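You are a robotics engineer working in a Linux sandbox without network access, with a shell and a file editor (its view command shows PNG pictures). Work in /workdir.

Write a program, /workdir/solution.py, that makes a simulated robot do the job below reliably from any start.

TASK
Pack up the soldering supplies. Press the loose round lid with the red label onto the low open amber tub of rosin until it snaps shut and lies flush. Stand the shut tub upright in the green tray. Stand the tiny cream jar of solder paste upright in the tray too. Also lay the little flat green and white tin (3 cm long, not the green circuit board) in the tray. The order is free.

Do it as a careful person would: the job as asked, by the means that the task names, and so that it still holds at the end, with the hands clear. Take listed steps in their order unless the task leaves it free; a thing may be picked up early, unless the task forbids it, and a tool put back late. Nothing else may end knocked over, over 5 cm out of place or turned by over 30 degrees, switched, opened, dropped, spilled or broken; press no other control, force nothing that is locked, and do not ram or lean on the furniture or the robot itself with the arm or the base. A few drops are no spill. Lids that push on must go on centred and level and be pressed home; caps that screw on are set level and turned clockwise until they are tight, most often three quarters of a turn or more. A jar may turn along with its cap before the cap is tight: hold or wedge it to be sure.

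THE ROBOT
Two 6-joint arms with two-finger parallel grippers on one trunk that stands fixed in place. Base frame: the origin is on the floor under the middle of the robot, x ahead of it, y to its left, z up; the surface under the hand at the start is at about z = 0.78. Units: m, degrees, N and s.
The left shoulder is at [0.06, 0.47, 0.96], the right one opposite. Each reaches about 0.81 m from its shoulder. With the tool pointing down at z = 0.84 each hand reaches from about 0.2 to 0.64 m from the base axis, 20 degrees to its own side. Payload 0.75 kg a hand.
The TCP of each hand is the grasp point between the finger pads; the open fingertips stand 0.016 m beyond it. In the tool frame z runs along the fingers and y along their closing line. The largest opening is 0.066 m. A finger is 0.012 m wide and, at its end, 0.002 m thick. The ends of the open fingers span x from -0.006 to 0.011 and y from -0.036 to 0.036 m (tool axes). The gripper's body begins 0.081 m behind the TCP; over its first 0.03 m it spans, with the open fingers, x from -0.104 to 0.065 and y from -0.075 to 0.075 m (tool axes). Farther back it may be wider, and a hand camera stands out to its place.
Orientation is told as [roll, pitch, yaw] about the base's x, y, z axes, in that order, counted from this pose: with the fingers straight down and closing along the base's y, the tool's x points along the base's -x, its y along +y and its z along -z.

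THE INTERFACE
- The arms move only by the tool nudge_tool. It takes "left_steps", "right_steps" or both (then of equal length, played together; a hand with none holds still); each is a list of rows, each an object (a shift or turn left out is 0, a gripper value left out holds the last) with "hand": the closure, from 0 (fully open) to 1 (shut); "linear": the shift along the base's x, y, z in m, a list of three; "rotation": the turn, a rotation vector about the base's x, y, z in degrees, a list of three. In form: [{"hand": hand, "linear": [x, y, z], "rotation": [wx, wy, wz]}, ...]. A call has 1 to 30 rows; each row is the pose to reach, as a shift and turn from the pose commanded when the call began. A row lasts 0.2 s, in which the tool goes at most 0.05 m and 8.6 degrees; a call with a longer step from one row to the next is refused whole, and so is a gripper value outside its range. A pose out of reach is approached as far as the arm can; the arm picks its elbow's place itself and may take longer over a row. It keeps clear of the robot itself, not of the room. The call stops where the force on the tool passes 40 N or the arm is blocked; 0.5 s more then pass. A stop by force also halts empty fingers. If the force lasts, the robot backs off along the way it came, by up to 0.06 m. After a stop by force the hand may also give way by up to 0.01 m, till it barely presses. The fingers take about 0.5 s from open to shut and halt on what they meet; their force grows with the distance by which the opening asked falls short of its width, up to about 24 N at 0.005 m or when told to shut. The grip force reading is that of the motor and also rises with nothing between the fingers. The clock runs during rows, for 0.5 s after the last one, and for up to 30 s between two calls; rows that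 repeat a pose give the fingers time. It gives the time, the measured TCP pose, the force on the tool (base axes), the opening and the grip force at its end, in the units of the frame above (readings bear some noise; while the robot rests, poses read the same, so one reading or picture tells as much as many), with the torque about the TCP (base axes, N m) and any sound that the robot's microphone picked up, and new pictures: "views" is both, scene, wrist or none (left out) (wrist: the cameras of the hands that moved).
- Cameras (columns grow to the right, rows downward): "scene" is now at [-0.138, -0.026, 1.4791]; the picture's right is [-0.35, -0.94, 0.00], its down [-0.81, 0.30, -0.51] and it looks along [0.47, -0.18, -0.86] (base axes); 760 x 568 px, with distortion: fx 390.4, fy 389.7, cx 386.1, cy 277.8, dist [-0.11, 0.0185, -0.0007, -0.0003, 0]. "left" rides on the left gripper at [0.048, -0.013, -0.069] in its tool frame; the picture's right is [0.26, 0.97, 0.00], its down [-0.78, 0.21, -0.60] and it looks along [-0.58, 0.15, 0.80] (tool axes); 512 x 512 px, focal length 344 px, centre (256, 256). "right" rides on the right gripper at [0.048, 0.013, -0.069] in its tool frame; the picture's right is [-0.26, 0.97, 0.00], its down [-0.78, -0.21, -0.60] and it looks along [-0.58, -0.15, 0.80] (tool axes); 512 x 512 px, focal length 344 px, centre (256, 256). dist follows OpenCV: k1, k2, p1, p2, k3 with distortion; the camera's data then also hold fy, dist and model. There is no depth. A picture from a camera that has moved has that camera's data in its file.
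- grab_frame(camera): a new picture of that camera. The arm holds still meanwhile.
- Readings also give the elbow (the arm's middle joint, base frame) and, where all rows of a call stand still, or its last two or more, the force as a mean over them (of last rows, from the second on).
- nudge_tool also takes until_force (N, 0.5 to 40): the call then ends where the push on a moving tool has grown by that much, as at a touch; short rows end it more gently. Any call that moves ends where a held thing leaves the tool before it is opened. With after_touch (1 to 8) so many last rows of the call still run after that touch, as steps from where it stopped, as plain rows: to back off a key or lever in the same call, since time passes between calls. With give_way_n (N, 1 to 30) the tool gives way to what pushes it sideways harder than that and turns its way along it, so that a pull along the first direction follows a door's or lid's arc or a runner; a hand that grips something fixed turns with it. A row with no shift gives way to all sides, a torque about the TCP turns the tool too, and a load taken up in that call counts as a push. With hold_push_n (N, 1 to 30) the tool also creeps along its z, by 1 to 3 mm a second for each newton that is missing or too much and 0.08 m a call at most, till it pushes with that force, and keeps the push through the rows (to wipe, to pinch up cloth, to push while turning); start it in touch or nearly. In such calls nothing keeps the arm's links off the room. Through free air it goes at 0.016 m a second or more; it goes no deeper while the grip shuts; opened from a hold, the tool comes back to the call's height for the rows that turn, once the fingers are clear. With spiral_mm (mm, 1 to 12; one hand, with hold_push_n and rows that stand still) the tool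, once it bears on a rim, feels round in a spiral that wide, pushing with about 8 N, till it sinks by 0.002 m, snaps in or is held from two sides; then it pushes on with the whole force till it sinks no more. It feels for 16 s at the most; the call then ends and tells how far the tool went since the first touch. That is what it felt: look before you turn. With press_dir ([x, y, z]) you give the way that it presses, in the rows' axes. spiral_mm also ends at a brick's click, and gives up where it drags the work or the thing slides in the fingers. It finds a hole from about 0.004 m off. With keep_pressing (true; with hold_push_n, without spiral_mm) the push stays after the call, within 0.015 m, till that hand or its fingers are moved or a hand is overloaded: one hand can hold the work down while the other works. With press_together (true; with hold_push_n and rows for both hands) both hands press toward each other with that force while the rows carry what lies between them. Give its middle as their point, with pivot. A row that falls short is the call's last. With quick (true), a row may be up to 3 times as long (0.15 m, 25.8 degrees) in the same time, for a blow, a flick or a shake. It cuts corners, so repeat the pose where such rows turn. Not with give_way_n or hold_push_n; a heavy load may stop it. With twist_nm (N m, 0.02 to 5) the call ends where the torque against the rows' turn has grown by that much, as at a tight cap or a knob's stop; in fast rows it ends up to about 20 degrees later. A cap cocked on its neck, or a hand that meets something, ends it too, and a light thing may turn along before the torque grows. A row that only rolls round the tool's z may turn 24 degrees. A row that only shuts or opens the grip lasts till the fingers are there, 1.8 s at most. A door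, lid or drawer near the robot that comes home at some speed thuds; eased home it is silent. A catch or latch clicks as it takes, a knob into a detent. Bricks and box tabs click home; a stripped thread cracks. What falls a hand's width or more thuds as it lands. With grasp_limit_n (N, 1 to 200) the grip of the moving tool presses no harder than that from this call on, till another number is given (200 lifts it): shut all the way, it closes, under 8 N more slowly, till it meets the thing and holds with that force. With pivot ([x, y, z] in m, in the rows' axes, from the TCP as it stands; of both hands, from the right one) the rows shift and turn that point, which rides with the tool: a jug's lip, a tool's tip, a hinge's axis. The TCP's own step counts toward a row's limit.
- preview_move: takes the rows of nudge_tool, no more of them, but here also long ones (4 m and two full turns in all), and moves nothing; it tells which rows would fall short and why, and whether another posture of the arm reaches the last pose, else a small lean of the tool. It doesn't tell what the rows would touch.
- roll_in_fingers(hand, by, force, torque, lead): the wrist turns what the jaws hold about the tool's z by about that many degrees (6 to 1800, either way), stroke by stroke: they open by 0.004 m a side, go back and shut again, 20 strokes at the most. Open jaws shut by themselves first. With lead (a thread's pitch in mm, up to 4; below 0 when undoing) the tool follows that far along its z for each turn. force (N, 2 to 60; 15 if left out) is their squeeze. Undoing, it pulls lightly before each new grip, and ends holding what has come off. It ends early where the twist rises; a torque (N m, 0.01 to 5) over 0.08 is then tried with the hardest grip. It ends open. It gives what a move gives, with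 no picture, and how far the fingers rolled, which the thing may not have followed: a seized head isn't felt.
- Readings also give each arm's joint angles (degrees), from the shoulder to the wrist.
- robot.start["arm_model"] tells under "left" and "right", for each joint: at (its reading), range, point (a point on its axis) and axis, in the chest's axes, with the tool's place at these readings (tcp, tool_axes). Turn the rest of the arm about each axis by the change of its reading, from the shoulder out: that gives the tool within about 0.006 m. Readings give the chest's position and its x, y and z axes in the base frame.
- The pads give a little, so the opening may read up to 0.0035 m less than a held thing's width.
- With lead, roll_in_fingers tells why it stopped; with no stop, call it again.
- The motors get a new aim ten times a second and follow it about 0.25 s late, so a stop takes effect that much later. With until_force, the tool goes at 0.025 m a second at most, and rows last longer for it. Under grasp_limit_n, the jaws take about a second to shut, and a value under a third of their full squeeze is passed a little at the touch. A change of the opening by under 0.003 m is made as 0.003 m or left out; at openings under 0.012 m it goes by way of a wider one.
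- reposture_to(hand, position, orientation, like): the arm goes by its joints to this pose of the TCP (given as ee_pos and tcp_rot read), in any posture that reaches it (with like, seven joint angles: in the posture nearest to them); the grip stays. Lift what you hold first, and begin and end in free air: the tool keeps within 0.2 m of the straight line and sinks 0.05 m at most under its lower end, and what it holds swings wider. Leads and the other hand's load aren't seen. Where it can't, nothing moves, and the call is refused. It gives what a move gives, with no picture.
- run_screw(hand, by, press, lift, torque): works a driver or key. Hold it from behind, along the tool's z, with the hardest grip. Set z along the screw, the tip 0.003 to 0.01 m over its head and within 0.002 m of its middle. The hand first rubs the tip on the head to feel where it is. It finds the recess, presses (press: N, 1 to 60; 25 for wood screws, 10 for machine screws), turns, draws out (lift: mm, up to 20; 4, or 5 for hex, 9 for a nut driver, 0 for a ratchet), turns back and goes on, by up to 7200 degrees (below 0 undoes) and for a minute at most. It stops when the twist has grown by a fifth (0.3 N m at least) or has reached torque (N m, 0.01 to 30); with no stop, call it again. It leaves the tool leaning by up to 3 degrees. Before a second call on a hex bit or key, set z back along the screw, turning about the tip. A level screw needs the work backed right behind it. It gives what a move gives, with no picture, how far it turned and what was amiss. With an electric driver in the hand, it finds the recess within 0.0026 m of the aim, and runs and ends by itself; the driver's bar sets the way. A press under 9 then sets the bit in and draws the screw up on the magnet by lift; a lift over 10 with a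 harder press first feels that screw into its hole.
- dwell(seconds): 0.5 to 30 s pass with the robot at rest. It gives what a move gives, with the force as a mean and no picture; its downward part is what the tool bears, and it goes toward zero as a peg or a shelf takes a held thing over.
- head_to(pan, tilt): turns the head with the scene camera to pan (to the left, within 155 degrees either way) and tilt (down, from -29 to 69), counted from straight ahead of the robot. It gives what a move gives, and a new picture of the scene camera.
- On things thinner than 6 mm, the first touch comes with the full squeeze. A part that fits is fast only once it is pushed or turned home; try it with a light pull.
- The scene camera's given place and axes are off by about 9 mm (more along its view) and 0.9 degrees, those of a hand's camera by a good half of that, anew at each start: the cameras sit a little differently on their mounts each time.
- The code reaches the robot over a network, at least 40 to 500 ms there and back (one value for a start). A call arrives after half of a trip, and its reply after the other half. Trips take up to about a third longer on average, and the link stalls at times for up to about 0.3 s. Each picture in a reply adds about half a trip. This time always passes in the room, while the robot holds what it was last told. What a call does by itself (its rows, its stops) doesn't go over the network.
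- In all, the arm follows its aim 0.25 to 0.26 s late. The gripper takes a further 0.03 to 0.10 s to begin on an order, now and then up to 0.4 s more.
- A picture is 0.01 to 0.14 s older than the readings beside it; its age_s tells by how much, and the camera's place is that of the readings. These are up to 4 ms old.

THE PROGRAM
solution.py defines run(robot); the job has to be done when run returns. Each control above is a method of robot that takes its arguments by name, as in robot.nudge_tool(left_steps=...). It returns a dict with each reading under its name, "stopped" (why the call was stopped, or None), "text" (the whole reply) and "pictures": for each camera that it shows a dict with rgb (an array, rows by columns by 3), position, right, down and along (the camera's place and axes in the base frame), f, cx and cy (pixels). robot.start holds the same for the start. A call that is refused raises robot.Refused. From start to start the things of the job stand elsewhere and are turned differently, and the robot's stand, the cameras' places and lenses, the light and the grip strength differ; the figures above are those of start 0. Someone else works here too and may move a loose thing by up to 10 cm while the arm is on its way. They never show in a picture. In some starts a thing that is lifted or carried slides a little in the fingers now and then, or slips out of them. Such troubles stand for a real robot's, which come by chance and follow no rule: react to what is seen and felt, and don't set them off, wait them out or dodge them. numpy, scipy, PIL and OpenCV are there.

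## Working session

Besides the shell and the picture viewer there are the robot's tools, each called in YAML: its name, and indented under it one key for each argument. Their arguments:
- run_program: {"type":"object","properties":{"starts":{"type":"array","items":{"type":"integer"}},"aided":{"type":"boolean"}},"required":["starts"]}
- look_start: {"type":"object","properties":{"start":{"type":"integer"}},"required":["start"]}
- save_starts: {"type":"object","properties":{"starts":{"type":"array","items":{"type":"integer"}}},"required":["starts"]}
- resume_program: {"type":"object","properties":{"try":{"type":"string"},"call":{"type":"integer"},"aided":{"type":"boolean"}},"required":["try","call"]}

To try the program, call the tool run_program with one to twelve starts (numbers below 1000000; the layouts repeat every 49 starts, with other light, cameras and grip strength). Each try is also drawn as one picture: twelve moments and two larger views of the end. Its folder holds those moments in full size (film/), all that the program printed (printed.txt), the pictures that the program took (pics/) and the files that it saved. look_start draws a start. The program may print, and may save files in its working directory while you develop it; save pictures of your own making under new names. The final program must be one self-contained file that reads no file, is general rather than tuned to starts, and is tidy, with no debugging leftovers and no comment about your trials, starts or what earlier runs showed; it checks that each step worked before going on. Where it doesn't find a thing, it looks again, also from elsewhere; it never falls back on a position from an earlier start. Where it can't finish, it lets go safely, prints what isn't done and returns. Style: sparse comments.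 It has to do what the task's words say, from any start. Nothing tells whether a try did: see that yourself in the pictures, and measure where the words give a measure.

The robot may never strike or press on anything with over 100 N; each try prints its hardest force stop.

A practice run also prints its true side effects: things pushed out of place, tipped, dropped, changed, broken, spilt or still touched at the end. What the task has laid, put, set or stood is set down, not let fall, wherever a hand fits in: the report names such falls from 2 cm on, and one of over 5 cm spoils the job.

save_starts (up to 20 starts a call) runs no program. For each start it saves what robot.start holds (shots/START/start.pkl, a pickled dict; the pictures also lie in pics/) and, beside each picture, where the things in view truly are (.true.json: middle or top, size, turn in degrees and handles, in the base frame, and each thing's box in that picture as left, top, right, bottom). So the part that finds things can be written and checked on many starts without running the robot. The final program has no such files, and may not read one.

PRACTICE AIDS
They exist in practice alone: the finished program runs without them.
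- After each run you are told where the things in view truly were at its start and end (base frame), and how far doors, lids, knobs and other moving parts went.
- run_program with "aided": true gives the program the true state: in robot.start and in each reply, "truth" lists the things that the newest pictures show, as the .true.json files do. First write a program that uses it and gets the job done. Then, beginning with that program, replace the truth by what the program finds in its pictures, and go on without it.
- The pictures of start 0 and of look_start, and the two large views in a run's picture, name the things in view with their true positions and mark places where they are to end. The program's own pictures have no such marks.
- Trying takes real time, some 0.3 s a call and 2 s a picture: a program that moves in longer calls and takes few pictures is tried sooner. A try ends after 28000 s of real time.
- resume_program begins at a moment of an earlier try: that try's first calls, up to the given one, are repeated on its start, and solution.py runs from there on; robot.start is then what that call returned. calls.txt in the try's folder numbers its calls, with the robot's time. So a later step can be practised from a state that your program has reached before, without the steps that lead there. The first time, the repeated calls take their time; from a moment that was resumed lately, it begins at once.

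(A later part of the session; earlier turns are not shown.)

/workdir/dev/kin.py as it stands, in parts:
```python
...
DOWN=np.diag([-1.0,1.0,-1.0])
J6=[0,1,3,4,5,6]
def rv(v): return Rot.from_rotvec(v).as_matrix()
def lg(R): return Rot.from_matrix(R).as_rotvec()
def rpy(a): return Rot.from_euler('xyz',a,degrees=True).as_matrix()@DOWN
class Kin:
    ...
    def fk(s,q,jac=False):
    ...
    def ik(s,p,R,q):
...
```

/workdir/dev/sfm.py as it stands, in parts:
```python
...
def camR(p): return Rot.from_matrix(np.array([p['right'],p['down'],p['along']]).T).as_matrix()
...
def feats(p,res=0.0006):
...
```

```bash
cd /workdir; cat > solution.py <<'E'
import numpy as np, pickle, time, os, sys
sys.path.insert(0,'/workdir/dev')
from kin import *
np.set_printoptions(precision=2,suppress=True,linewidth=200,sign=' ')
BAND=np.radians([0.14,1.15,0.5,0.15,0.3,0.25])
class Arm:
    def __init__(s,robot,side):
        s.robot=robot;s.side=side;s.k=Kin(robot.start,side);s.play=np.zeros(6);s.read(robot.start)
    def read(s,r):
        qr=np.radians(np.array(r[s.side+'_joint angles'])[J6])
        s.q=s.k.ik(np.array(r[s.side+'_ee_pos']),rpy(r[s.side+'_tcp_rot']),qr)[0]
        s.p,s.R,s.J=s.k.fk(s.q,True)
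    def send(s,cmds,**kw):
        p0,R0=s.k.fk(s.q+s.play);rows=[]
        for c in cmds:
            p,R=s.k.fk(c);rows.append(dict(linear=list(p-p0),rotation=list(np.degrees(lg(R@R0.T)))))
        r=s.robot.nudge_tool(**{s.side+'_steps':rows},**kw)
        if r['stopped']: print('STOP',r['stopped'])
        s.read(r); s.play=cmds[-1]-s.q
        return r
    def line(s,p,R,step=0.02):
        d=p-s.p;w=lg(R@s.R.T);n=int(max(1,np.ceil(np.linalg.norm(d)/step),np.ceil(np.linalg.norm(w)/0.08)))
        q=s.q;pl=s.play.copy();cm=[];q0=s.q
        for i in range(1,n+1):
            q2=s.k.ik(s.p+d*i/n,rv(w*i/n)@s.R,q)[0]
            pl=np.clip(pl+(q2-q)/np.radians(0.1)*BAND,-BAND,BAND);q=q2;cm.append(q+pl)
        s.send(cm)
        big=np.abs(q-q0)>np.radians(2)
        s.play=np.where(big,s.play+0.5*(pl-s.play),s.play)
    def trim(s,p,R,mode):
        e=np.r_[p-s.p,lg(R@s.R.T)]
        d=np.linalg.solve(s.J,e)
        if mode>0 and abs(d[1])<np.radians(0.4):
            W=np.r_[1,1,1,0.03,0.03,0.03];use=[0,2,3,4,5]
            d=np.zeros(6);d[use]=np.linalg.lstsq(s.J[:,use]*W[:,None],e*W,rcond=None)[0]
        tol=np.radians([0.02,0.05,0.03,0.1,0.05,0.3])
        sg=np.sign(d)*(np.abs(d)>tol)
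        pl=np.where(sg!=0,sg*np.maximum(s.play*sg,0.75*BAND),s.play*0.5)
        s.send([s.q+d*(sg!=0)*(1 if mode<2 else 0.7)+pl])
def run(robot):
    A=Arm(robot,'left');B=Arm(robot,'right')
    B.line(np.array([0.35,-0.45,1.05]),DOWN)
    def pose(p,yaw=0,tilt=0):
        a=np.arctan2(p[1]-0.47,p[0]-0.06)
        return rv([0,0,a+np.radians(yaw)])@rv([0,-np.radians(tilt),0])@DOWN
    rng=np.random.default_rng(1);log=[]
    for i in range(18):
        while True:
            p=np.array([rng.uniform(0.27,0.42),rng.uniform(-0.03,0.2),0.87])
            if np.hypot(p[0]-0.06,p[1]-0.47)<0.55: break
        R=pose(p); mode=i%3
        A.line(p+[0,0,0.03],R)
        A.line(p,R,0.01)
        E=[]
        for it in range(9):
            E.append(np.r_[R.T@(A.p-p)*1000,np.degrees(R.T@lg(A.R@R.T))])
            if it<8: A.trim(p,R,mode)
        for it in range(3):
            p=p-[0,0,0.003];A.trim(p,R,mode)
            E.append(np.r_[R.T@(A.p-p)*1000,np.degrees(R.T@lg(A.R@R.T))])
        log.append((mode,np.array(E)))
    pickle.dump(log,open('log.pkl','wb'))
E
cat > dev/show.py <<'E'
import pickle,sys,numpy as np
np.set_printoptions(precision=2,suppress=True,linewidth=200,sign=' ')
log=pickle.load(open(sys.argv[1],'rb'))
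for m in sorted(set(l[0] for l in log)):
    E=np.array([l[1] for l in log if l[0]==m]); print('mode',m); print(np.sqrt((E**2).mean(0)).T[:5])
    print(E[0].T[[0,2]])
E
```

```text
(no output)
```

run_program:
  starts: [0]
  aided: true

```text
start 0: the program ran to its end; ended at 211 s after 235 calls; force stops 0; side effects: none; picture: runs/006_start0/film.png
truly, at the start (base frame, m): rosin tub middle [0.368, 0.081, 0.791], turned 105.0 degrees; solder wick tin middle [0.335, -0.003, 0.783], turned -154.0 degrees; finished tray top [0.395, -0.15, 0.784], turned -56.0 degrees; solder paste jar middle [0.25, 0.01, 0.795], turned -90.0 degrees; lid middle [0.25, 0.01, 0.807], turned -90.0 degrees; lid middle [0.28, 0.15, 0.784], turned -90.0 degrees; tray for finished repairs middle [0.395, -0.15, 0.793], turned -56.0 degrees; soldering iron middle [0.515, 0.126, 0.811], turned 0.0 degrees; speaker board middle [0.475, 0.0, 0.781], turned -90.0 degrees; iron rest middle [0.515, 0.135, 0.8], turned -90.0 degrees; brass wool middle [0.625, 0.1, 0.794]; brass wool pot middle [0.625, 0.1, 0.795], turned -90.0 degrees
truly, at the end (base frame, m): rosin tub middle [0.368, 0.081, 0.791], turned 105.0 degrees; solder wick tin middle [0.335, -0.003, 0.783], turned -154.0 degrees; finished tray top [0.395, -0.15, 0.784], turned -56.0 degrees; solder paste jar middle [0.25, 0.01, 0.795], turned -90.0 degrees; lid middle [0.28, 0.15, 0.784], turned -90.0 degrees; soldering iron middle [0.515, 0.126, 0.811], turned 0.0 degrees; iron rest middle [0.515, 0.135, 0.8], turned -90.0 degrees; lid middle [0.25, 0.01, 0.807], turned -90.0 degrees; speaker board middle [0.475, 0.0, 0.781], turned -90.0 degrees; brass wool middle [0.625, 0.1, 0.794]; brass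 wool pot middle [0.625, 0.1, 0.795], turned -90.0 degrees; iron cord middle [0.502, 0.398, 0.786]; screw dish middle [0.645, 0.2, 0.787], turned -90.0 degrees; tray for finished repairs middle [0.395, -0.15, 0.793], turned -56.0 degrees; station heat knob middle [0.599, 0.414, 0.807], turned to -120.0 degrees (shut -120.0, open 120.0); SIM adapter middle [0.582, 0.423, 0.781], turned 4.0 degrees
truly, parts that move: station heat knob turns from -120 (shut) to 120 (open) degrees: -120 at the start, -120 to -120 on the way, -120 at the end
```

```bash
cd /workdir; python3 dev/show.py runs/006_start0/log.pkl
```

```text
mode 0
[[ 1.87  0.7   0.89  0.86  0.66  0.89  0.31  0.53  0.87  0.94  0.72  1.23]
 [ 3.25  0.39  1.69  1.93  1.75  1.68  1.64  1.68  1.82  2.2   1.82  1.37]
 [ 1.05  1.87  1.49  1.23  1.22  1.02  0.57  1.83  0.88  1.72  1.19  1.98]
 [ 1.05  0.15  0.55  0.48  0.56  0.41  0.5   0.47  0.48  0.59  0.5   0.41]
 [ 0.29  0.18  0.17  0.16  0.17  0.23  0.18  0.14  0.18  0.3   0.18  0.22]]
[[ 4.23  0.97 -0.78  0.67  0.7   0.04 -0.17  0.34  0.11 -0.04  1.33  1.41]
 [ 0.7   1.9  -1.    0.8   0.1  -0.1  -0.2  -0.3  -0.4  -2.1  -0.2   2.2 ]]
mode 1
[[ 1.37  0.67  1.1   0.99  0.42  0.79  0.64  0.53  0.79  0.76  1.04  0.91]
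 [ 3.67  0.67  2.79  2.34  1.13  2.37  1.97  0.78  1.72  2.2   1.84  1.81]
 [ 1.79  0.59  1.02  0.44  0.77  0.81  1.02  0.58  0.7   2.53  1.96  1.48]
 [ 1.1   0.16  0.78  0.62  0.26  0.64  0.51  0.3   0.5   0.63  0.45  0.61]
 [ 0.14  0.24  0.51  0.47  0.29  0.32  0.38  0.41  0.3   0.38  0.46  0.24]]
[[ 0.73  0.14  0.06  0.23 -0.16  0.55  0.57 -0.15  1.35 -0.   -0.46  1.3 ]
 [-0.6   0.    0.2  -0.6  -1.1   1.5  -0.9   0.1   0.1  -2.4  -0.3   1.7 ]]
mode 2
[[ 1.35  0.85  0.96  1.06  0.62  0.59  0.93  0.98  0.97  1.06  0.57  0.88]
 [ 3.14  1.28  0.41  1.93  1.22  0.85  0.67  2.42  1.75  0.5   1.57  1.27]
 [ 1.79  1.01  0.92  0.58  0.59  0.41  1.14  1.03  1.18  2.44  2.44  2.47]
 [ 1.04  0.44  0.15  0.62  0.38  0.26  0.17  0.67  0.62  0.22  0.45  0.46]
 [ 0.12  0.25  0.44  0.43  0.3   0.34  0.34  0.44  0.29  0.36  0.36  0.4 ]]
[[ 0.48  0.74 -0.3  -0.57 -0.25 -0.14 -1.17  0.09 -1.83 -2.11 -0.22  0.35]
 [ 1.7   1.4  -0.1  -0.8   0.8  -0.8  -0.8   0.2  -2.2  -2.8  -2.   -1.  ]]
```

```bash
cd /workdir; python3 - <<'E'
s=open('solution.py').read()
s=s.replace("s.play=np.zeros(6);s.read(robot.start)","s.play=np.zeros(6);s.read(robot.start);s.C=(s.p.copy(),s.R.copy());s.log=[]")
s=s.replace("""        s.read(r); s.play=cmds[-1]-s.q
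""","""        q0=s.q;s.read(r); s.play=cmds[-1]-s.q
        s.C=(s.C[0]+rows[-1]['linear'],rv(np.radians(rows[-1]['rotation']))@s.C[1])
        s.log.append((s.C,s.q,len(rows)))
        w=np.clip(np.abs(s.q-q0)/np.radians(0.4)-0.2,0,1)
        s.play=np.clip(s.play+w*(np.sign(s.q-q0)*BAND-s.play),-1.5*BAND,1.5*BAND)
""")
s=s.replace("""        big=np.abs(q-q0)>np.radians(2)
        s.play=np.where(big,s.play+0.5*(pl-s.play),s.play)
""","")
s=s.replace("s.play*0.5)","np.clip(s.play,-0.5*BAND,0.5*BAND))").replace("0.75*BAND","0.85*BAND")
s=s.replace("pickle.dump(log,open('log.pkl','wb'))","pickle.dump(log,open('log.pkl','wb'));pickle.dump((A.k,A.log),open('j.pkl','wb'))")
open('solution.py','w').write(s)
E
cat > dev/jplot.py <<'E'
import pickle,sys,numpy as np,cv2
from kin import *
k,log=pickle.load(open(sys.argv[1],'rb'))
Q=np.array([l[1] for l in log]); Cq=np.array([k.ik(l[0][0],l[0][1],l[1])[0] for l in log])
E=np.degrees(Cq-Q); dq=np.degrees(np.diff(Q,axis=0)); pre=np.degrees(Cq[1:]-Q[:-1])
im=np.full((700,1200,3),255,np.uint8)
for j in range(6):
    ox,oy=200+400*(j%3),175+350*(j//3); m=np.median(E[:,j]); sc=[150,70,100,150,120,150][j]
    for g in np.arange(-3,3.1,0.5):
        if abs(g*sc)<190: cv2.line(im,(int(ox+g*sc),oy-160),(int(ox+g*sc),oy+160),(220,220,220) if g else (0,0,0))
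        if abs(g*sc)<160: cv2.line(im,(ox-190,int(oy+g*sc)),(ox+190,int(oy+g*sc)),(220,220,220) if g else (0,0,0))
    for a,b,l in zip(pre[:,j]-m,dq[:,j],log[1:]):
        if abs(a*sc)<195 and abs(b*sc)<170: cv2.circle(im,(int(ox+a*sc),int(oy-b*sc)),2,(200,0,0) if l[2]==1 else (0,0,255),-1)
    cv2.putText(im,f'j{j} m={m:.2f}',(ox-190,oy-140),0,0.5,(0,0,0))
cv2.imwrite('/workdir/dev/m.png',im)
E
```

```text
(no output)
```

run_program:
  starts: [0]
  aided: true

```text
start 0: the program ran to its end; ended at 211 s after 235 calls; force stops 0; side effects: none; picture: runs/007_start0/film.png
truly, at the start (base frame, m): rosin tub middle [0.368, 0.081, 0.791], turned 105.0 degrees; solder wick tin middle [0.335, -0.003, 0.783], turned -154.0 degrees; finished tray top [0.395, -0.15, 0.784], turned -56.0 degrees; solder paste jar middle [0.25, 0.01, 0.795], turned -90.0 degrees; lid middle [0.25, 0.01, 0.807], turned -90.0 degrees; lid middle [0.28, 0.15, 0.784], turned -90.0 degrees; tray for finished repairs middle [0.395, -0.15, 0.793], turned -56.0 degrees; soldering iron middle [0.515, 0.126, 0.811], turned 0.0 degrees; speaker board middle [0.475, 0.0, 0.781], turned -90.0 degrees; iron rest middle [0.515, 0.135, 0.8], turned -90.0 degrees; brass wool middle [0.625, 0.1, 0.794]; brass wool pot middle [0.625, 0.1, 0.795], turned -90.0 degrees
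truly, at the end (base frame, m): rosin tub middle [0.355, 0.136, 0.791], turned 97.0 degrees; solder wick tin middle [0.335, -0.003, 0.783], turned -154.0 degrees; finished tray top [0.395, -0.15, 0.784], turned -56.0 degrees; solder paste jar middle [0.25, 0.01, 0.795], turned -90.0 degrees; lid middle [0.28, 0.15, 0.784], turned -90.0 degrees; soldering iron middle [0.515, 0.126, 0.811], turned 0.0 degrees; iron rest middle [0.515, 0.135, 0.8], turned -90.0 degrees; lid middle [0.25, 0.01, 0.807], turned -90.0 degrees; speaker board middle [0.475, 0.0, 0.781], turned -90.0 degrees; brass wool middle [0.625, 0.1, 0.794]; brass wool pot middle [0.625, 0.1, 0.795], turned -90.0 degrees; iron cord middle [0.502, 0.398, 0.786]; screw dish middle [0.645, 0.2, 0.787], turned -90.0 degrees; tray for finished repairs middle [0.395, -0.15, 0.793], turned -56.0 degrees; SIM adapter middle [0.582, 0.423, 0.781], turned 4.0 degrees; solder dispenser middle [0.71, 0.135, 0.786], turned -82.0 degrees
truly, parts that move: station heat knob turns from -120 (shut) to 120 (open) degrees: -120 at the start, -120 to -120 on the way, -120 at the end
```

```bash
cd /workdir; python3 dev/show.py runs/007_start0/log.pkl; cd dev; python3 jplot.py ../runs/007_start0/j.pkl
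```

```text
mode 0
[[ 2.38  0.63  0.83  1.37  1.11  0.46  0.86  1.8   0.65  0.8   0.88  0.39]
 [ 0.76  0.74  0.47  0.65  0.66  0.49  0.41  0.72  0.6   0.79  0.66  0.76]
 [ 6.85  0.57  1.35  1.82  1.72  1.14  1.55  3.36  1.33  1.68  1.39  0.85]
 [ 0.16  0.21  0.22  0.16  0.08  0.17  0.18  0.12  0.13  0.08  0.14  0.1 ]
 [ 0.96  0.22  0.15  0.28  0.17  0.14  0.16  0.37  0.2   0.12  0.33  0.21]]
[[ 5.07 -1.37  0.12  0.13  0.26  0.54 -0.81  0.54  0.41  0.26  1.17 -0.44]
 [16.7   1.   -0.3  -0.7  -0.6   0.7   0.5   0.1   0.9  -1.8   1.    0.4 ]]
mode 1
[[ 1.93  0.77  1.08  0.62  1.11  0.63  0.89  0.62  0.43  0.69  0.64  0.89]
 [ 0.61  0.33  0.28  0.32  0.39  0.67  0.8   0.35  0.55  0.77  0.63  0.62]
 [ 6.87  1.13  0.5   0.47  0.72  0.56  1.08  0.95  0.63  2.09  1.07  1.69]
 [ 0.13  0.12  0.14  0.09  0.07  0.13  0.14  0.1   0.14  0.18  0.17  0.08]
 [ 0.91  0.4   0.45  0.32  0.36  0.31  0.38  0.4   0.37  0.18  0.39  0.37]]
[[ 0.45 -0.31 -0.17 -0.53  2.52  0.31 -1.68  0.93 -0.77 -0.41  0.11 -0.05]
 [-0.9  -0.8  -0.7  -0.2   1.7   0.2  -1.1   1.   -1.1  -0.4   0.9  -1.4 ]]
mode 2
[[ 1.33  0.95  1.35  0.86  0.83  0.56  0.17  0.67  1.13  0.64  0.99  0.67]
 [ 0.46  0.51  0.21  0.48  0.54  0.69  0.62  0.69  0.32  0.47  0.59  0.39]
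 [ 0.43  0.92  1.23  0.77  0.56  0.45  0.35  0.77  0.9   1.38  2.01  1.7 ]
 [ 0.1   0.09  0.11  0.09  0.09  0.11  0.09  0.14  0.15  0.06  0.09  0.1 ]
 [ 0.08  0.25  0.34  0.3   0.16  0.2   0.18  0.18  0.37  0.32  0.36  0.15]]
[[ 0.06  0.43  0.62 -0.05 -0.93  1.08 -0.04 -0.84  1.69 -0.71  0.38 -1.33]
 [-0.2   1.7  -0.1  -0.5  -0.2   0.5   0.4  -0.8   1.6  -1.4  -0.9  -2.7 ]]
```

View /workdir/dev/m.png

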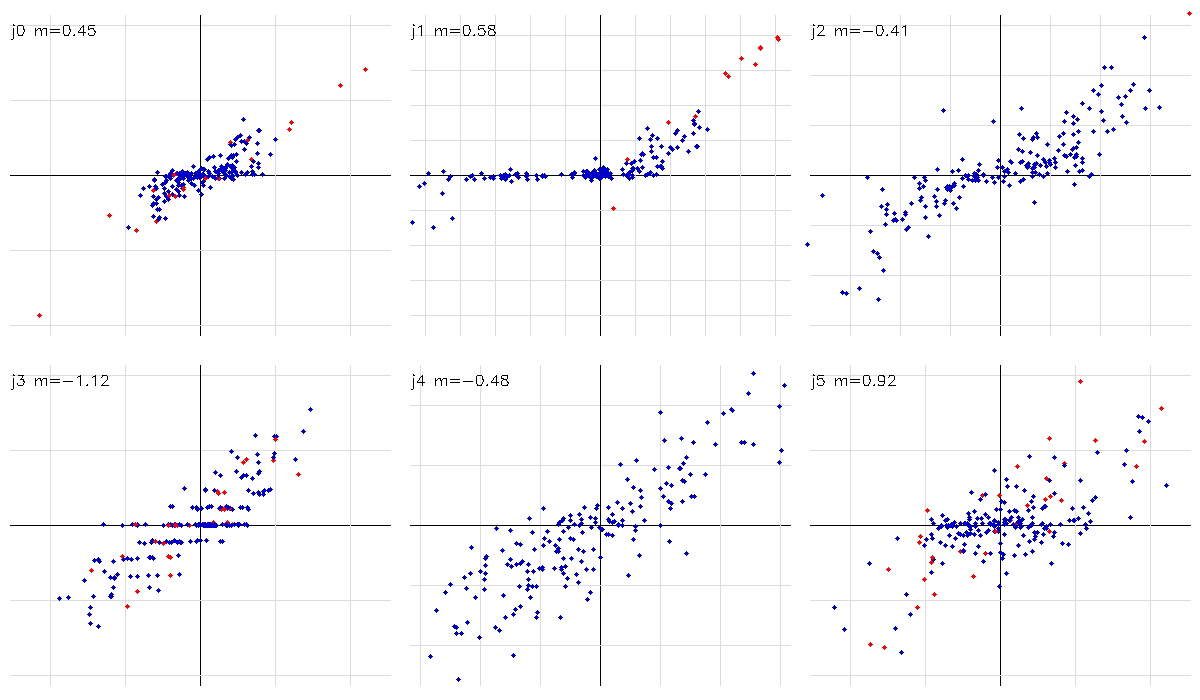

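```bash
cd /workdir; python3 - <<'E'
import pickle,numpy as np
np.set_printoptions(precision=2,suppress=True,linewidth=200,sign=' ')
log=pickle.load(open('runs/005_start0/log.pkl','rb'))
for j in (1,0):
    q=np.array([l[2] for l in log if l[0]==j]); print('sweep',j); print(q[:20,[0,1,2,4]].T)
    print(np.array([l[3] for l in log if l[0]==j])[:20].T.round(0))
E
```

```text
sweep 1
[[-0.43 -0.4  -0.44 -0.47 -0.47 -0.48 -0.5  -0.51 -0.48 -0.49 -0.51 -0.48 -0.34 -0.31 -0.33 -0.34 -0.35 -0.38 -0.38 -0.35]
 [ 0.57  1.88  2.06  2.04  2.06  2.06  2.    1.82  1.18  0.6   0.03 -0.43 -1.01 -1.46 -1.38 -1.39 -1.36 -1.45 -1.44 -1.06]
 [ 0.63  0.67  0.65  0.67  0.62  0.59  0.63  0.65  0.57  0.62  0.56  0.57  0.62  0.7   0.63  0.63  0.63  0.73  0.74  0.65]
 [ 0.21  0.06  0.1   0.2   0.33  0.36  0.28  0.34  0.35  0.39  0.41  0.47  0.39  0.36  0.16  0.17  0.05  0.13  0.11  0.32]]
[[ -4.   0.  -4.   1.   1.   5.  10.   3.   6.   7.   9.   9.  10.   7.   8.   6.   7.   3.  -4.  -6.]
 [  5.  -1.   5.  -2.  -1.  -8. -13.  -5.  -8. -10. -14. -13. -13. -11. -12.  -9. -11.  -4.   5.   8.]
 [  4.   5.   0.   0.  -2.  -4.  -5.  -7.  -7.  -6.  -5.  -4.  -4.  -5.  -3.  -0.   1.   2.   2.   2.]]
sweep 0
[[-0.06  0.18  0.18  0.18  0.1  -0.03 -0.19 -0.31 -0.45 -0.62 -0.83 -0.93 -1.02 -1.15 -1.17 -1.14 -0.93 -0.83 -0.79 -0.67]
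 [ 0.29  0.25  0.26  0.26  0.24  0.29  0.26  0.24  0.22  0.25  0.2   0.27  0.23  0.22  0.21  0.21  0.21  0.16  0.17  0.17]
 [ 0.26  0.32  0.29  0.29  0.27  0.25  0.31  0.38  0.39  0.36  0.51  0.4   0.49  0.52  0.53  0.54  0.54  0.63  0.62  0.54]
 [ 1.06  0.64  0.66  0.66  0.71  0.57  0.45  0.39  0.4   0.41  0.21  0.24  0.19  0.17  0.17  0.17  0.16  0.13  0.42  0.5 ]]
[[ -4.   0.   3.   4.   1.   3.   6.   6.   6.   6.   8.   5.   4.   4.   4.   4.   5.   2.  -4.  -1.]
 [  9.  -0.  -3.  -8.  -2.  -7. -11.  -9. -10. -10. -12.  -9.  -7.  -7.  -6.  -5.  -7.  -3.   6.   3.]
 [ -2.   0.   0.   2.   1.   1.   2.   2.   1.   1.   2.   1.  -0.   0.   0.   0.  -0.   0.  -3.  -3.]]
```

```bash
cd /workdir; python3 - <<'E'
import cv2,numpy as np,pickle
st,log=pickle.load(open('runs/004_start0/log.pkl','rb'))
o=[]
for s in ('left','right'):
    ims=np.array([e['g']['pictures'][s]['rgb'] for e in log if 'g' in e and e['side']==s])
    m=np.median(ims,0).astype(np.uint8)[:,:,::-1]
    m=(255*(m/255.)**0.6).astype(np.uint8)
    o.append(cv2.resize(m[110:330],None,fx=2,fy=2,interpolation=cv2.INTER_CUBIC))
cv2.imwrite('dev/m.png',np.vstack(o))
a=cv2.imread('runs/003_start0/pics/005_left.png')[20:240,135:355]
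b=cv2.imread('runs/003_start0/pics/027_left.png')[20:240,120:340]
c=cv2.imread('runs/003_start0/pics/032_left.png')[70:290,120:340]
d=cv2.imread('runs/003_start0/pics/032_left.png')[225:405,130:400]
cv2.imwrite('dev/m2.png',np.vstack([np.hstack([cv2.resize(x,(550,550),interpolation=cv2.INTER_CUBIC) for x in (a,b)]),np.hstack([cv2.resize(c[:150,50:200],(400,400),interpolation=cv2.INTER_CUBIC),cv2.resize(d[20:174],(700,400),interpolation=cv2.INTER_CUBIC)])]))
E
```

```text
(no output)
```

View /workdir/dev/m.png

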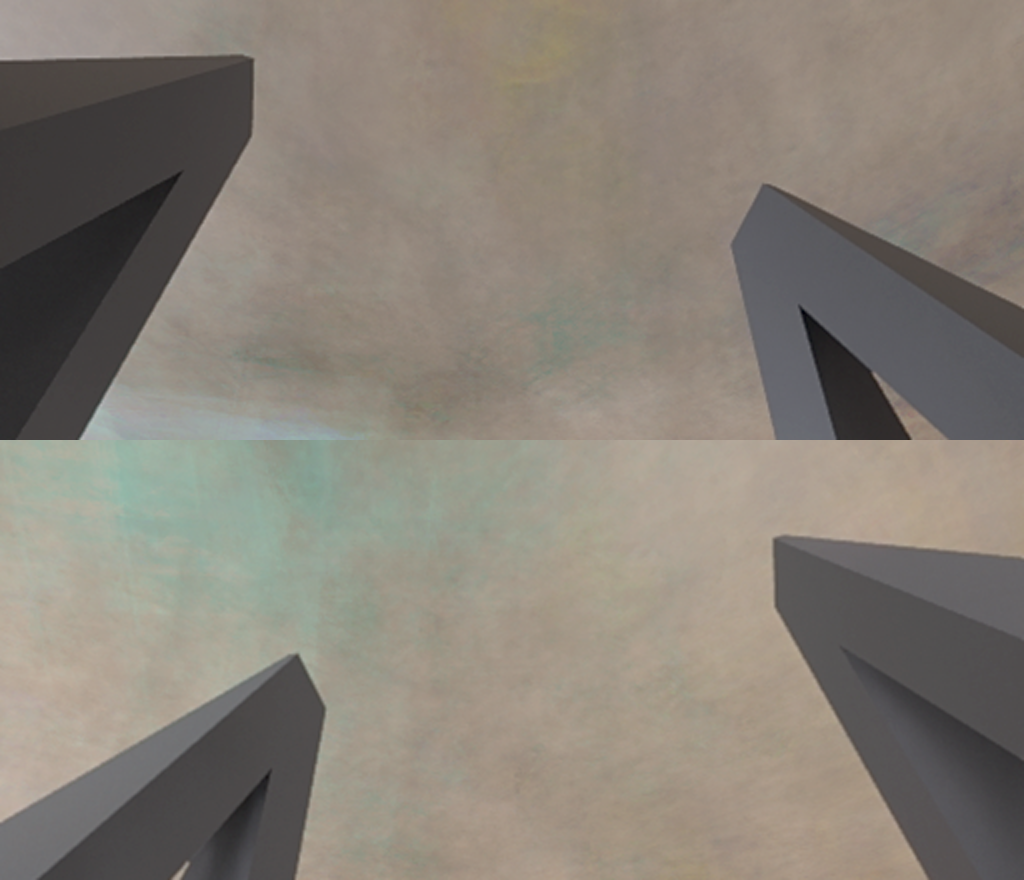

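View /workdir/dev/m2.png

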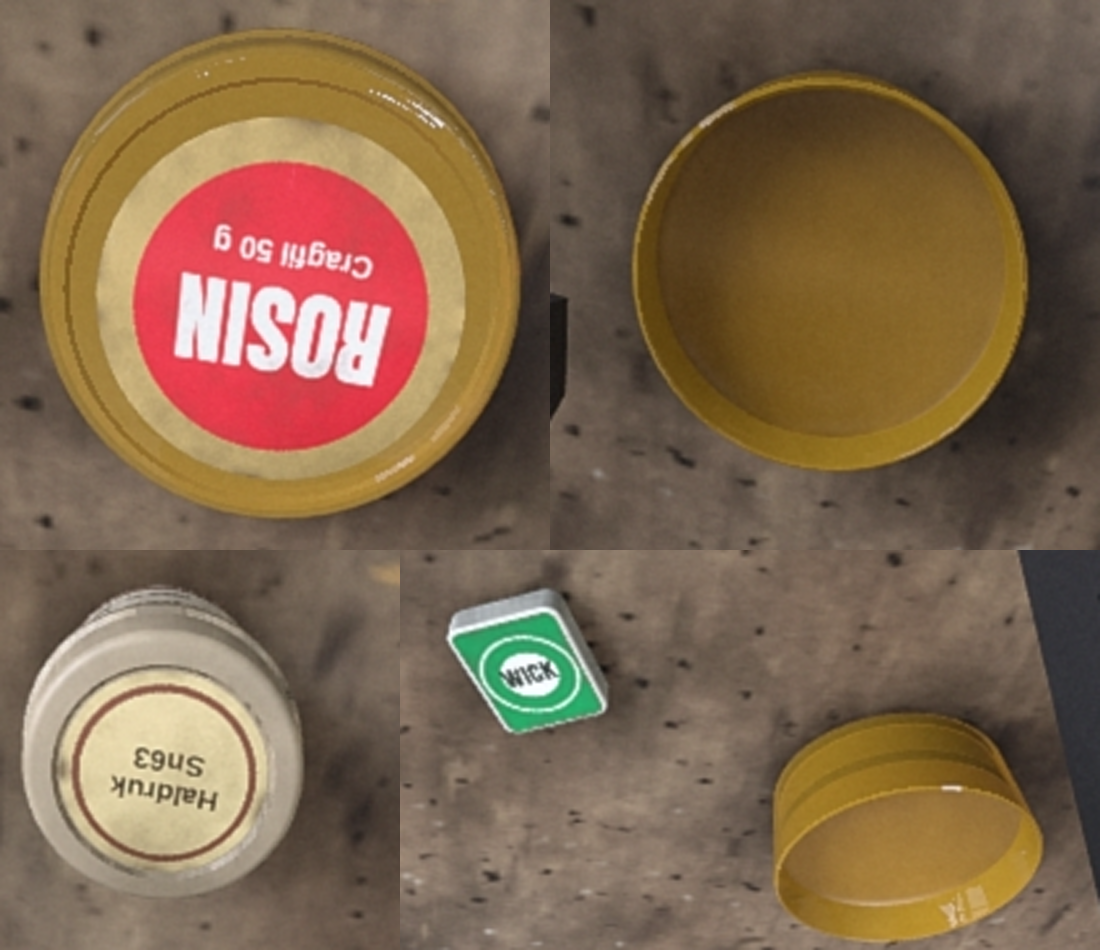

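```bash
mkdir -p /workdir/src; cd /workdir; cat > src/a_geometry.py <<'E'
"""Shuts the rosin tub and packs it, the paste jar and the wick tin into the green tray."""
import itertools

import cv2
import numpy as np
from scipy.ndimage import gaussian_filter1d, map_coordinates
from scipy.spatial.transform import Rotation

UP = np.array([0.0, 0.0, 1.0])
DOWN = np.diag([-1.0, 1.0, -1.0])
JOINTS = [0, 1, 3, 4, 5, 6]
DEG = np.pi / 180


class Trouble(Exception):
    """A step did not work out."""


def turn(vector):
    return Rotation.from_rotvec(vector).as_matrix()


def turn_of(matrix):
    return Rotation.from_matrix(matrix).as_rotvec()


def tidy(matrix):
    return Rotation.from_matrix(matrix).as_matrix()


def wrap(angle, period=2 * np.pi):
    return (angle + period / 2) % period - period / 2


def dist(a, b):
    return float(np.hypot(a[0] - b[0], a[1] - b[1]))


def at(xy, z):
    return np.array([xy[0], xy[1], z], float)


def ring(radius, z=0.0, count=72):
    a = np.linspace(0, 2 * np.pi, count, endpoint=False)
    return np.c_[radius * np.cos(a), radius * np.sin(a), np.full(count, z)]


def oblong(length, width, corner, z):
    arc = ring(corner, z, 24) @ turn(UP * np.pi / 24).T
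    return arc + np.sign(arc) * [length / 2 - corner, width / 2 - corner, 0]


def jacobian(function, x, step=1e-6):
    value = function(x)
    return value, np.stack([(function(x + step * e) - value) / step for e in np.eye(len(x))], -1)


class Chain:
    """Kinematics of one arm."""

    def __init__(self, start, side):
        model = start["arm_model"][side]
        chest = np.round(start["chest position"], 3)
        self.q0 = np.array(model["at"])[JOINTS] * DEG
        self.limits = np.array(model["range"])[JOINTS] * DEG
        axes = np.array(model["axis"])[JOINTS]
        self.axes = axes / np.linalg.norm(axes, axis=1)[:, None]
        self.points = np.array(model["point"])[JOINTS] + chest
        self.p0 = np.array(model["tcp"]) + chest
        self.R0 = tidy(np.array(model["tool_axes"]).T)
        self.shoulder = self.points[1]
        self.hand_length = np.linalg.norm(self.p0 - self.points[4])

    def frames(self, q):
        R, t, axes, points = np.eye(3), np.zeros(3), [], []
        for axis, point, r in zip(self.axes, self.points, turn(self.axes * (q - self.q0)[:, None])):
            axes.append(R @ axis)
            points.append(R @ point + t)
            t, R = R @ (point - r @ point) + t, R @ r
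        return R @ self.p0 + t, R @ self.R0, np.array(axes), np.array(points)

    def forward(self, q):
        return self.frames(q)[:2]

    def jacobian(self, q):
        p, _, axes, points = self.frames(q)
        return np.vstack([np.cross(axes, p - points).T, axes.T])

    def inverse(self, p, R, q):
        q = np.array(q, float)
        for _ in range(60):
            here, facing = self.forward(q)
            error = np.r_[p - here, turn_of(R @ facing.T)]
            if np.abs(error).max() < 1e-6:
                return q
            J = self.jacobian(q)
            step = np.linalg.solve(J.T @ J + 1e-6 * np.eye(6), J.T @ error)
            q += step * min(1, 0.3 / np.abs(step).max())
        raise Trouble("a pose is out of reach")
E
cat > dev/calib_proto.py <<'E'
import sys,pickle,time
exec(open('/workdir/src/a_geometry.py').read())
np.set_printoptions(precision=2,suppress=True,linewidth=200,sign=' ')
from sfm import feats,camR
def load(run):
    st,log=pickle.load(open(f'/workdir/runs/{run}/log.pkl','rb'))
    ch={s:Chain(st,s) for s in ('left','right')}; mount={}
    for s in ch:
        p=st['pictures'][s]; mount[s]=(ch[s].R0.T@(np.array(p['position'])-ch[s].p0),ch[s].R0.T@camR(p))
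    V=[]
    for e in log:
        if 'g' in e:
            s=e['side'];p=e['g']['pictures'][s];R=camR(p)@mount[s][1].T
            q=ch[s].inverse(p['position']-R@mount[s][0],R,np.array(e['r'][s+'_joint angles'])[JOINTS]*DEG)
            V.append((s,q,p,e['g']['truth']))
    return st,ch,mount,V
def cam(ch,mount,x,s,q):
    y=x[:12] if s=='left' else x[12:24]
    p,R=ch[s].forward(q+y[:6]); return p+R@(mount[s][0]+y[9:12]),R@turn(y[6:9])@mount[s][1]
if __name__=='__main__':
    st,ch,mount,V=load(sys.argv[1]); print(mount['left'][0]*1000,mount['right'][0]*1000); print(np.array2string(mount['left'][1],precision=4))
    idx=[i for i in range(len(V)) if i%3==0]
    F={i:feats(V[i][2]) for i in idx}; bf=cv2.BFMatcher(); pairs=[]; rng=np.random.default_rng(0)
    for i,j in itertools.combinations(idx,2):
        if rng.random()>0.35: continue
        m=[a for a,b in bf.knnMatch(F[i][1],F[j][1],k=2) if a.distance<0.8*b.distance]
        if len(m)<15: continue
        a=np.array([x.queryIdx for x in m]);b=np.array([x.trainIdx for x in m])
        H,inl=cv2.findHomography(F[i][2][a],F[j][2][b],cv2.RANSAC,0.0008)
        if H is None or inl.sum()<25: continue
        k=rng.permutation(np.flatnonzero(inl.ravel()))[:50]; pairs.append((i,j,F[i][0][a[k]],F[j][0][b[k]]))
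    def res(x):
        C={i:cam(ch,mount,x,*V[i][:2]) for i in idx};o=[]
        for i,j,a,b in pairs:
            w=a@C[i][1].T;X=C[i][0]+w*((0.78+x[24]-C[i][0][2])/w[:,2:]);v=(X-C[j][0])@C[j][1]
            o.append((v[:,:2]/v[:,2:]*(1+x[25])-b[:,:2]).ravel()*344)
        return np.concatenate(o)
    x=np.zeros(26);sig=np.r_[([0.02,0.005,0.005,0.04,0.04,0.04]+[0.008]*3+[0.004]*3)*2,float(sys.argv[2]),1e-7]/20
    for it in range(8):
        r,J=jacobian(res,x);w=1/(1+(r/max(0.7,np.median(np.abs(r))*3))**2)/400
        x=x-np.linalg.solve((J.T*w)@J+np.diag(1/sig**2)/400,(J.T*w)@r+x/sig**2/400)
    print(len(pairs),'res',np.median(np.abs(res(x))),'table',x[24]*1000)
    for y in (x[:12],x[12:24]): print(y[:9]/DEG,y[9:]*1000)
    pickle.dump(x,open(f'/workdir/runs/{sys.argv[1]}/x.pkl','wb'))
E
cd dev; for r in 004_start0 004_start2; do python3 calib_proto.py $r 0.1; python3 calib_proto.py $r 0.00001 | tail -3; done
```

```text
[ 47.86 -13.57 -69.58] [ 47.    11.99 -69.52]
[[ 0.2573 -0.7757 -0.5762]
 [ 0.9663  0.2061  0.1541]
 [-0.0008 -0.5965  0.8026]]
254 res 0.27665029974389976 table 1.2984097788082725
[ 1.1   0.12 -0.02 -2.97  0.37 -1.79 -0.47  0.01  0.08] [-6.01  0.9   2.37]
[ 0.51  0.02 -0.04 -1.88  1.55 -1.37 -0.   -0.   -0.02] [ 0.45 -2.89 -0.64]
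254 res 0.27923380798197545 table 4.3118127248974734e-05
[ 1.11  0.17  0.03 -2.95  0.3  -1.79 -0.49  0.03  0.08] [-6.09  0.86  2.73]
[ 0.52  0.09  0.03 -1.88  1.48 -1.37  0.01 -0.02 -0.02] [ 0.48 -2.83 -0.33]
[ 47.49 -13.55 -69.53] [ 46.93  12.69 -69.52]
[[ 0.2551 -0.776  -0.5768]
 [ 0.9669  0.2051  0.1517]
 [ 0.0006 -0.5964  0.8027]]
236 res 0.26437635471945004 table 0.8380628405488048
[ 0.82 -0.06  0.06 -1.76 -1.32 -2.19 -0.36  0.52  0.09] [-2.62  0.68  0.77]
[-0.55 -0.1  -0.07  0.91  0.12  3.24  0.04  0.2   0.16] [-4.58 -4.41  2.4 ]
236 res 0.2680582865753799 table 2.702333783921949e-05
[ 0.82 -0.03  0.1  -1.74 -1.38 -2.2  -0.37  0.54  0.09] [-2.69  0.63  1.02]
[-0.55 -0.05 -0.03  0.91  0.08  3.25  0.04  0.19  0.16] [-4.53 -4.4   2.62]
```

```bash
cd /workdir/dev; python3 - <<'E'
import pickle,numpy as np
from kin import *
from sfm import camR
np.set_printoptions(precision=2,suppress=True,linewidth=200,sign=' ')
def m(r,s):
    p=r['pictures'][s];R=rpy(r[s+'_tcp_rot']); return np.r_[R.T@(p['position']-np.array(r[s+'_ee_pos']))*1000,np.degrees(lg(R.T@camR(p)))]
for r in pickle.load(open('../runs/003_start0/log.pkl','rb'))[::3]:
    if 'left' in r.get('pictures',{}): print(m(r,'left'))
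print()
for s in range(6):
    st=pickle.load(open(f'../shots/{s}/start.pkl','rb')); print(m(st,'left'),m(st,'right'))
E
```

```text
[ 47.71 -13.67 -69.38 -31.21 -23.92  72.32]
[ 47.83 -13.45 -69.5  -31.17 -23.94  72.35]
[ 47.94 -13.54 -69.4  -31.19 -23.92  72.4 ]
[ 48.18 -12.97 -69.42 -31.24 -23.91  72.34]

[ 47.71 -13.64 -69.7  -31.19 -23.85  72.34] [ 46.94  12.08 -69.46 -25.7  -33.24 100.74]
[ 47.56 -11.95 -69.6  -31.17 -24.05  72.48] [ 48.81  12.92 -69.27 -25.68 -33.45 100.83]
[ 47.42 -13.55 -69.68 -31.06 -23.97  72.45] [ 47.18  12.8  -69.48 -25.66 -33.42 100.83]
[ 48.26 -13.35 -69.32 -31.19 -24.01  72.56] [ 47.08  12.08 -69.4  -25.75 -33.34 100.94]
[ 47.46 -12.95 -69.51 -31.04 -24.02  72.37] [ 47.39  12.32 -69.45 -25.6  -33.44 100.79]
[ 48.48 -12.2  -69.37 -31.15 -24.12  72.39] [ 48.52  12.2  -69.41 -25.67 -33.48 100.76]
```

```bash
cd /workdir/dev; python3 - <<'E'
import pickle,numpy as np
from kin import *
from sfm import camR
np.set_printoptions(precision=2,suppress=True,linewidth=200,sign=' ')
for r in pickle.load(open('../runs/003_start0/log.pkl','rb')):
    if 'left' in r.get('pictures',{}):
        s='left';p=r['pictures'][s];R=rpy(r[s+'_tcp_rot']); print(r['left_ee_pos'],R.T@(p['position']-np.array(r[s+'_ee_pos']))*1000)
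for run in ('004_start0','004_start2'):
  st,log=pickle.load(open(f'../runs/{run}/log.pkl','rb'))
  for s in ('left','right'):
    o=[]
    for e in log:
        if 'g' in e and e['side']==s:
            r=e['r'];p=e['g']['pictures'][s];R=rpy(r[s+'_tcp_rot']); o.append(np.r_[R.T@(p['position']-np.array(r[s+'_ee_pos']))*1000,np.degrees(lg(R.T@camR(p)))])
    o=np.array(o);print(s,o.mean(0),o.std(0))
print(o[:12,:3].T)
E
```

```text
[0.2784, 0.1501, 0.9438] [ 47.71 -13.67 -69.38]
[0.2796, 0.1496, 0.9091] [ 47.83 -13.35 -69.7 ]
[0.2789, 0.1519, 0.8692] [ 47.83 -13.45 -69.6 ]
[0.2796, 0.1511, 0.8489] [ 47.83 -13.45 -69.5 ]
[0.2793, 0.1513, 0.8337] [ 47.63 -13.65 -69.7 ]
[0.275, 0.1577, 0.851] [ 47.82 -13.43 -69.24]
[0.3634, 0.0856, 0.8658] [ 47.82 -13.56 -69.36]
[0.3642, 0.0852, 0.8654] [ 47.94 -13.54 -69.4 ]
[0.3643, 0.085, 0.8654] [ 47.94 -13.44 -69.4 ]
[0.3645, 0.0848, 0.8653] [ 47.82 -13.56 -69.46]
[0.3338, 0.0032, 0.8635] [ 48.18 -12.97 -69.42]
[0.2502, 0.0152, 0.8466] [ 47.8  -13.16 -69.7 ]
left [ 47.34 -13.23 -69.41 -31.18 -23.9   72.38] [ 0.3   0.27  0.26  0.05  0.05  0.05]
right [ 47.7   11.96 -69.25 -25.77 -33.32 100.74] [ 0.28  0.24  0.26  0.06  0.05  0.04]
left [ 47.06 -12.81 -69.19 -31.13 -24.02  72.45] [ 0.48  0.38  0.44  0.09  0.08  0.08]
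right [ 47.31  12.13 -69.07 -25.61 -33.37 100.84] [ 0.56  0.39  0.42  0.12  0.09  0.06]
[[ 46.54  47.12  46.76  47.22  47.77  47.95  45.92  48.39  47.97  47.33  47.19  47.49]
 [ 12.2   12.06  12.24  12.27  12.11  11.13  12.48  11.77  11.99  11.17  12.2   12.29]
 [-69.14 -68.87 -69.23 -68.96 -69.41 -69.34 -68.77 -68.87 -69.9  -69.53 -69.32 -68.74]]
```

```bash
cd /workdir/dev; cat > fing.py <<'E'
from calib_proto import *
from scipy.optimize import least_squares
def edges(gray,a,b,half=7):
    t=np.linspace(0.15,0.85,14)[:,None];P=a+(b-a)*t;n=np.array([(b-a)[1],-(b-a)[0]]);n/=np.linalg.norm(n)
    s=np.arange(-half,half+.01,0.25);S=P[:,None]+s[None,:,None]*n
    v=map_coordinates(gray,[S[...,1],S[...,0]],order=1);g=np.abs(gaussian_filter1d(v,3,order=1,mode='nearest'))
    return P+s[g.argmax(1)][:,None]*n
for run in ('004_start0','004_start2'):
    st,ch,mount,V=load(run);x=pickle.load(open(f'../runs/{run}/x.pkl','rb'))
    for s in ch:
        y=x[:12] if s=='left' else x[12:24]
        c,R=mount[s][0]+y[9:12],turn(y[6:9])@mount[s][1]
        med=np.median([v[2]['rgb'] for v in V if v[0]==s],0)[...,0]
        def proj(P):
            v=(np.array(P)-c)@R;return v[:2]/v[2]*343.9+255.5
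        def back(px,sg):
            w=np.c_[(px-255.5)/343.9,np.ones(len(px))]@R.T;return c+w*((sg*0.033-c[1])/w[:,1:2])
        for sg in (-1,1):
            T=back(edges(med,proj([0.006,sg*.033,.016]),proj([-0.006,sg*.033,.016]),12),sg)*1000
            Fa=back(edges(med,proj([-0.006,sg*.033,.016]),proj([-0.012,sg*.033,-.004]),14),sg)*1000
            a=np.polyfit(T[:,0],T[:,2],1);b=np.polyfit(Fa[:,2]-16,Fa[:,0],1)
            print(run,s,sg,'tip z(x)',a,'far edge x(z-16)',b,np.std(np.polyval(b,Fa[:,2]-16)-Fa[:,0]).round(2))
        if s=='left' and run=='004_start0':
            for px,sg in (((126.5,139),-1),((126,177),-1),((382.5,202),1),((366,232),1),((0,175),-1),((512,289),1),((40,330),-1)): print(px,back(np.array([px],float)-0.25,sg)*1000)
E
python3 fing.py
```

```text
004_start0 left -1 tip z(x) [ 0.35  7.54] far edge x(z-16) [ -0.55 -15.02] 4.04
004_start0 left 1 tip z(x) [  0.28  17.41] far edge x(z-16) [ 0.22 -3.12] 0.03
(126.5, 139) [[ 11.17 -33.     8.65]]
(126, 177) [[  1.65 -33.     9.53]]
(382.5, 202) [[  7.83  33.    17.14]]
(366, 232) [[-2.34 33.   17.29]]
(0, 175) [[ 22.2  -33.   -35.05]]
(512, 289) [[ 18.39  33.   -29.41]]
(40, 330) [[ -3.75 -33.   -32.7 ]]
004_start0 right -1 tip z(x) [  0.12  15.58] far edge x(z-16) [ 0.21 -2.66] 0.05
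004_start0 right 1 tip z(x) [  0.08  14.66] far edge x(z-16) [ 0.12 -2.03] 0.06
004_start2 left -1 tip z(x) [  0.44  10.36] far edge x(z-16) [ -0.74 -16.82] 4.43
004_start2 left 1 tip z(x) [  0.21  17.4 ] far edge x(z-16) [ 0.22 -3.41] 0.05
004_start2 right -1 tip z(x) [  0.15  16.15] far edge x(z-16) [ 0.22 -2.77] 0.05
004_start2 right 1 tip z(x) [  0.21  13.63] far edge x(z-16) [ 0.19 -0.45] 0.14
```

```bash
cd /workdir/dev; cat > fing.py <<'E'
from calib_proto import *
from scipy.optimize import least_squares
def edges(gray,a,b,half,sg):
    t=np.linspace(0.15,0.85,14)[:,None];P=a+(b-a)*t;n=np.array([(b-a)[1],-(b-a)[0]]);n/=np.linalg.norm(n)*-sg
    s=np.arange(-half,half+.01,0.1);S=P[:,None]+s[None,:,None]*n
    v=map_coordinates(gray,[S[...,1],S[...,0]],order=1);g=gaussian_filter1d(v,7,order=1,mode='nearest')
    return P+s[g.argmax(1)][:,None]*n
S=[]
for run in ('004_start0','004_start2'):
    st,ch,mount,V=load(run);x=pickle.load(open(f'../runs/{run}/x.pkl','rb'))
    for s in ch:
        y=x[:12] if s=='left' else x[12:24]
        S.append((len(S),mount[s][0]+y[9:12],turn(y[6:9])@mount[s][1],np.median([v[2]['rgb'] for v in V if v[0]==s],0)[...,0],0.066))
S.append((0,S[0][1],S[0][2],cv2.imread('../runs/003_start0/pics/028_left.png')[...,2].astype(float),0.0331))
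def lines(g,sg,gap):
    h=sg*(gap/2+g[0]);zt=g[1]
    a=np.array([g[2]+0.0105,h,zt+g[5]*0.0105]);b=np.array([g[2],h,zt]);c=b+np.array([-g[3],sg*g[4],-1])*0.035
    return (a,b),(b,c)
def proj(P,c,R,z):
    G=turn(UP*z[0]);v=(P-G@c-z[1:4])@(G@R);return v[:2]/v[2]*343.9+255.5
u=np.r_[0.0015,0.017,-0.002,0.21,0,0,np.zeros(16)]
for half in (10,8,4,3):
    O=[]
    for i,c,R,im,gap in S:
        for sg in (-1,1):
            for k,(a,b) in enumerate(lines(u,sg,gap)):
                z=u[6+4*i:10+4*i];O.append((i,c,R,gap,sg,k,edges(im,proj(a,c,R,z),proj(b,c,R,z),half,-sg)))
    def res(u):
        o=[]
        for i,c,R,gap,sg,k,P in O:
            a,b=[proj(p,c,R,u[6+4*i:10+4*i]) for p in lines(u,sg,gap)[k]];n=np.array([(b-a)[1],-(b-a)[0]]);o.append((P-a)@n/np.linalg.norm(n))
        return np.r_[np.concatenate(o),(u[6:].reshape(4,4)/[0.02,0.0005,0.0005,0.0005]).ravel()]
    u=least_squares(res,u,loss='soft_l1',f_scale=0.5,x_scale=0.001).x
    print(np.median(np.abs(res(u))),u[:3]*1000,u[3:6]*100)
print(u[6:].reshape(4,4)*[57.3,1000,1000,1000]); print(np.median(np.abs(res(u)[:-16].reshape(-1,14)),1))
i,c,R,im,gap=S[0];z=u[6:10];G=turn(UP*z[0]);C=G@c+z[1:]
def back(px,ax,val):
    w=G@R@np.r_[(np.array(px)-255.5)/343.9,1];return (C+w*(val-C[ax])/w[ax])*1000
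h=0.033+u[0]
print(back((126.3,138.8),1,-h),back((382.2,201.8),1,h),back((0,175),1,-h),back((511,288),1,h))
for xx in (0.015,0.018,0.021): print(back((0,140),0,xx),back((511,264),0,xx))
E
python3 fing.py
```

```text
2.697162359650562 [ 3.45 29.36 -6.16] [  7.52  -1.91 -72.49]
2.26899784061761 [ 4.24 35.79 -9.51] [ -4.9   -4.54 -83.25]
1.3430231361334064 [  5.21  37.79 -11.75] [-12.79  -7.68 -61.35]
0.9513184863318143 [  5.34  37.68 -11.82] [-13.92  -8.8  -55.25]
[[ 2.32  0.19 -0.44  2.56]
 [ 1.7   2.79  1.24 -1.59]
 [ 1.72 -1.86 -0.41  0.12]
 [-1.93 -0.2   1.06 -0.12]]
[ 1.29  2.04  0.75  1.18  1.24  1.19  1.29  0.25  0.73  0.59  0.61  2.6   0.83  1.06  0.45  0.88  0.66  1.11  1.    1.58]
[  5.22 -38.34  30.13] [  2.21  38.34  30.14] [ 18.48 -38.34 -23.66] [ 14.36  38.34 -22.41]
[ 15.   -48.36  -6.54] [ 15.    42.52 -15.69]
[ 18.   -44.32 -12.85] [ 18.    36.62 -21.  ]
[ 21.   -40.29 -19.16] [ 21.    30.72 -26.31]
```

```bash
cd /workdir/dev; sed -i 's|n/=np.linalg.norm(n)\*-sg|n/=np.linalg.norm(n)*np.sign(n[0])*sg|' fing.py; sed -i 's/for half in (10,8,4,3)/for half in (16,10,4,3)/' fing.py; python3 fing.py
```

```text
0.08247489781069545 [-0.15 15.3  -1.75] [35.66  9.8  -2.15]
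0.0815286430300585 [-0.16 15.19 -1.75] [35.85  9.9  -0.75]
0.090888329155391 [-0.17 15.17 -1.75] [35.86  9.91 -0.64]
0.09590758822778572 [-0.17 15.18 -1.75] [35.88  9.92 -0.7 ]
[[ 0.23 -0.65  1.57  0.53]
 [-0.04  0.6  -0.21  0.03]
 [-0.36 -0.23  1.02 -0.34]
 [ 0.17  0.24 -0.44 -0.06]]
[ 0.15  0.1   0.    0.1   0.05  0.05  0.1   0.05  0.1   0.1   0.09  0.09  0.01  0.1   0.09  0.01  0.1   0.1   0.2   0.09]
[  8.46 -32.83  14.56] [  8.35  32.83  14.42] [ 20.21 -32.83 -32.17] [ 18.53  32.83 -30.21]
[ 15.   -43.6  -13.81] [ 15.    45.5  -16.36]
[ 18.   -39.86 -19.83] [ 18.    39.03 -22.09]
[ 21.   -36.12 -25.85] [ 21.    32.56 -27.82]
```

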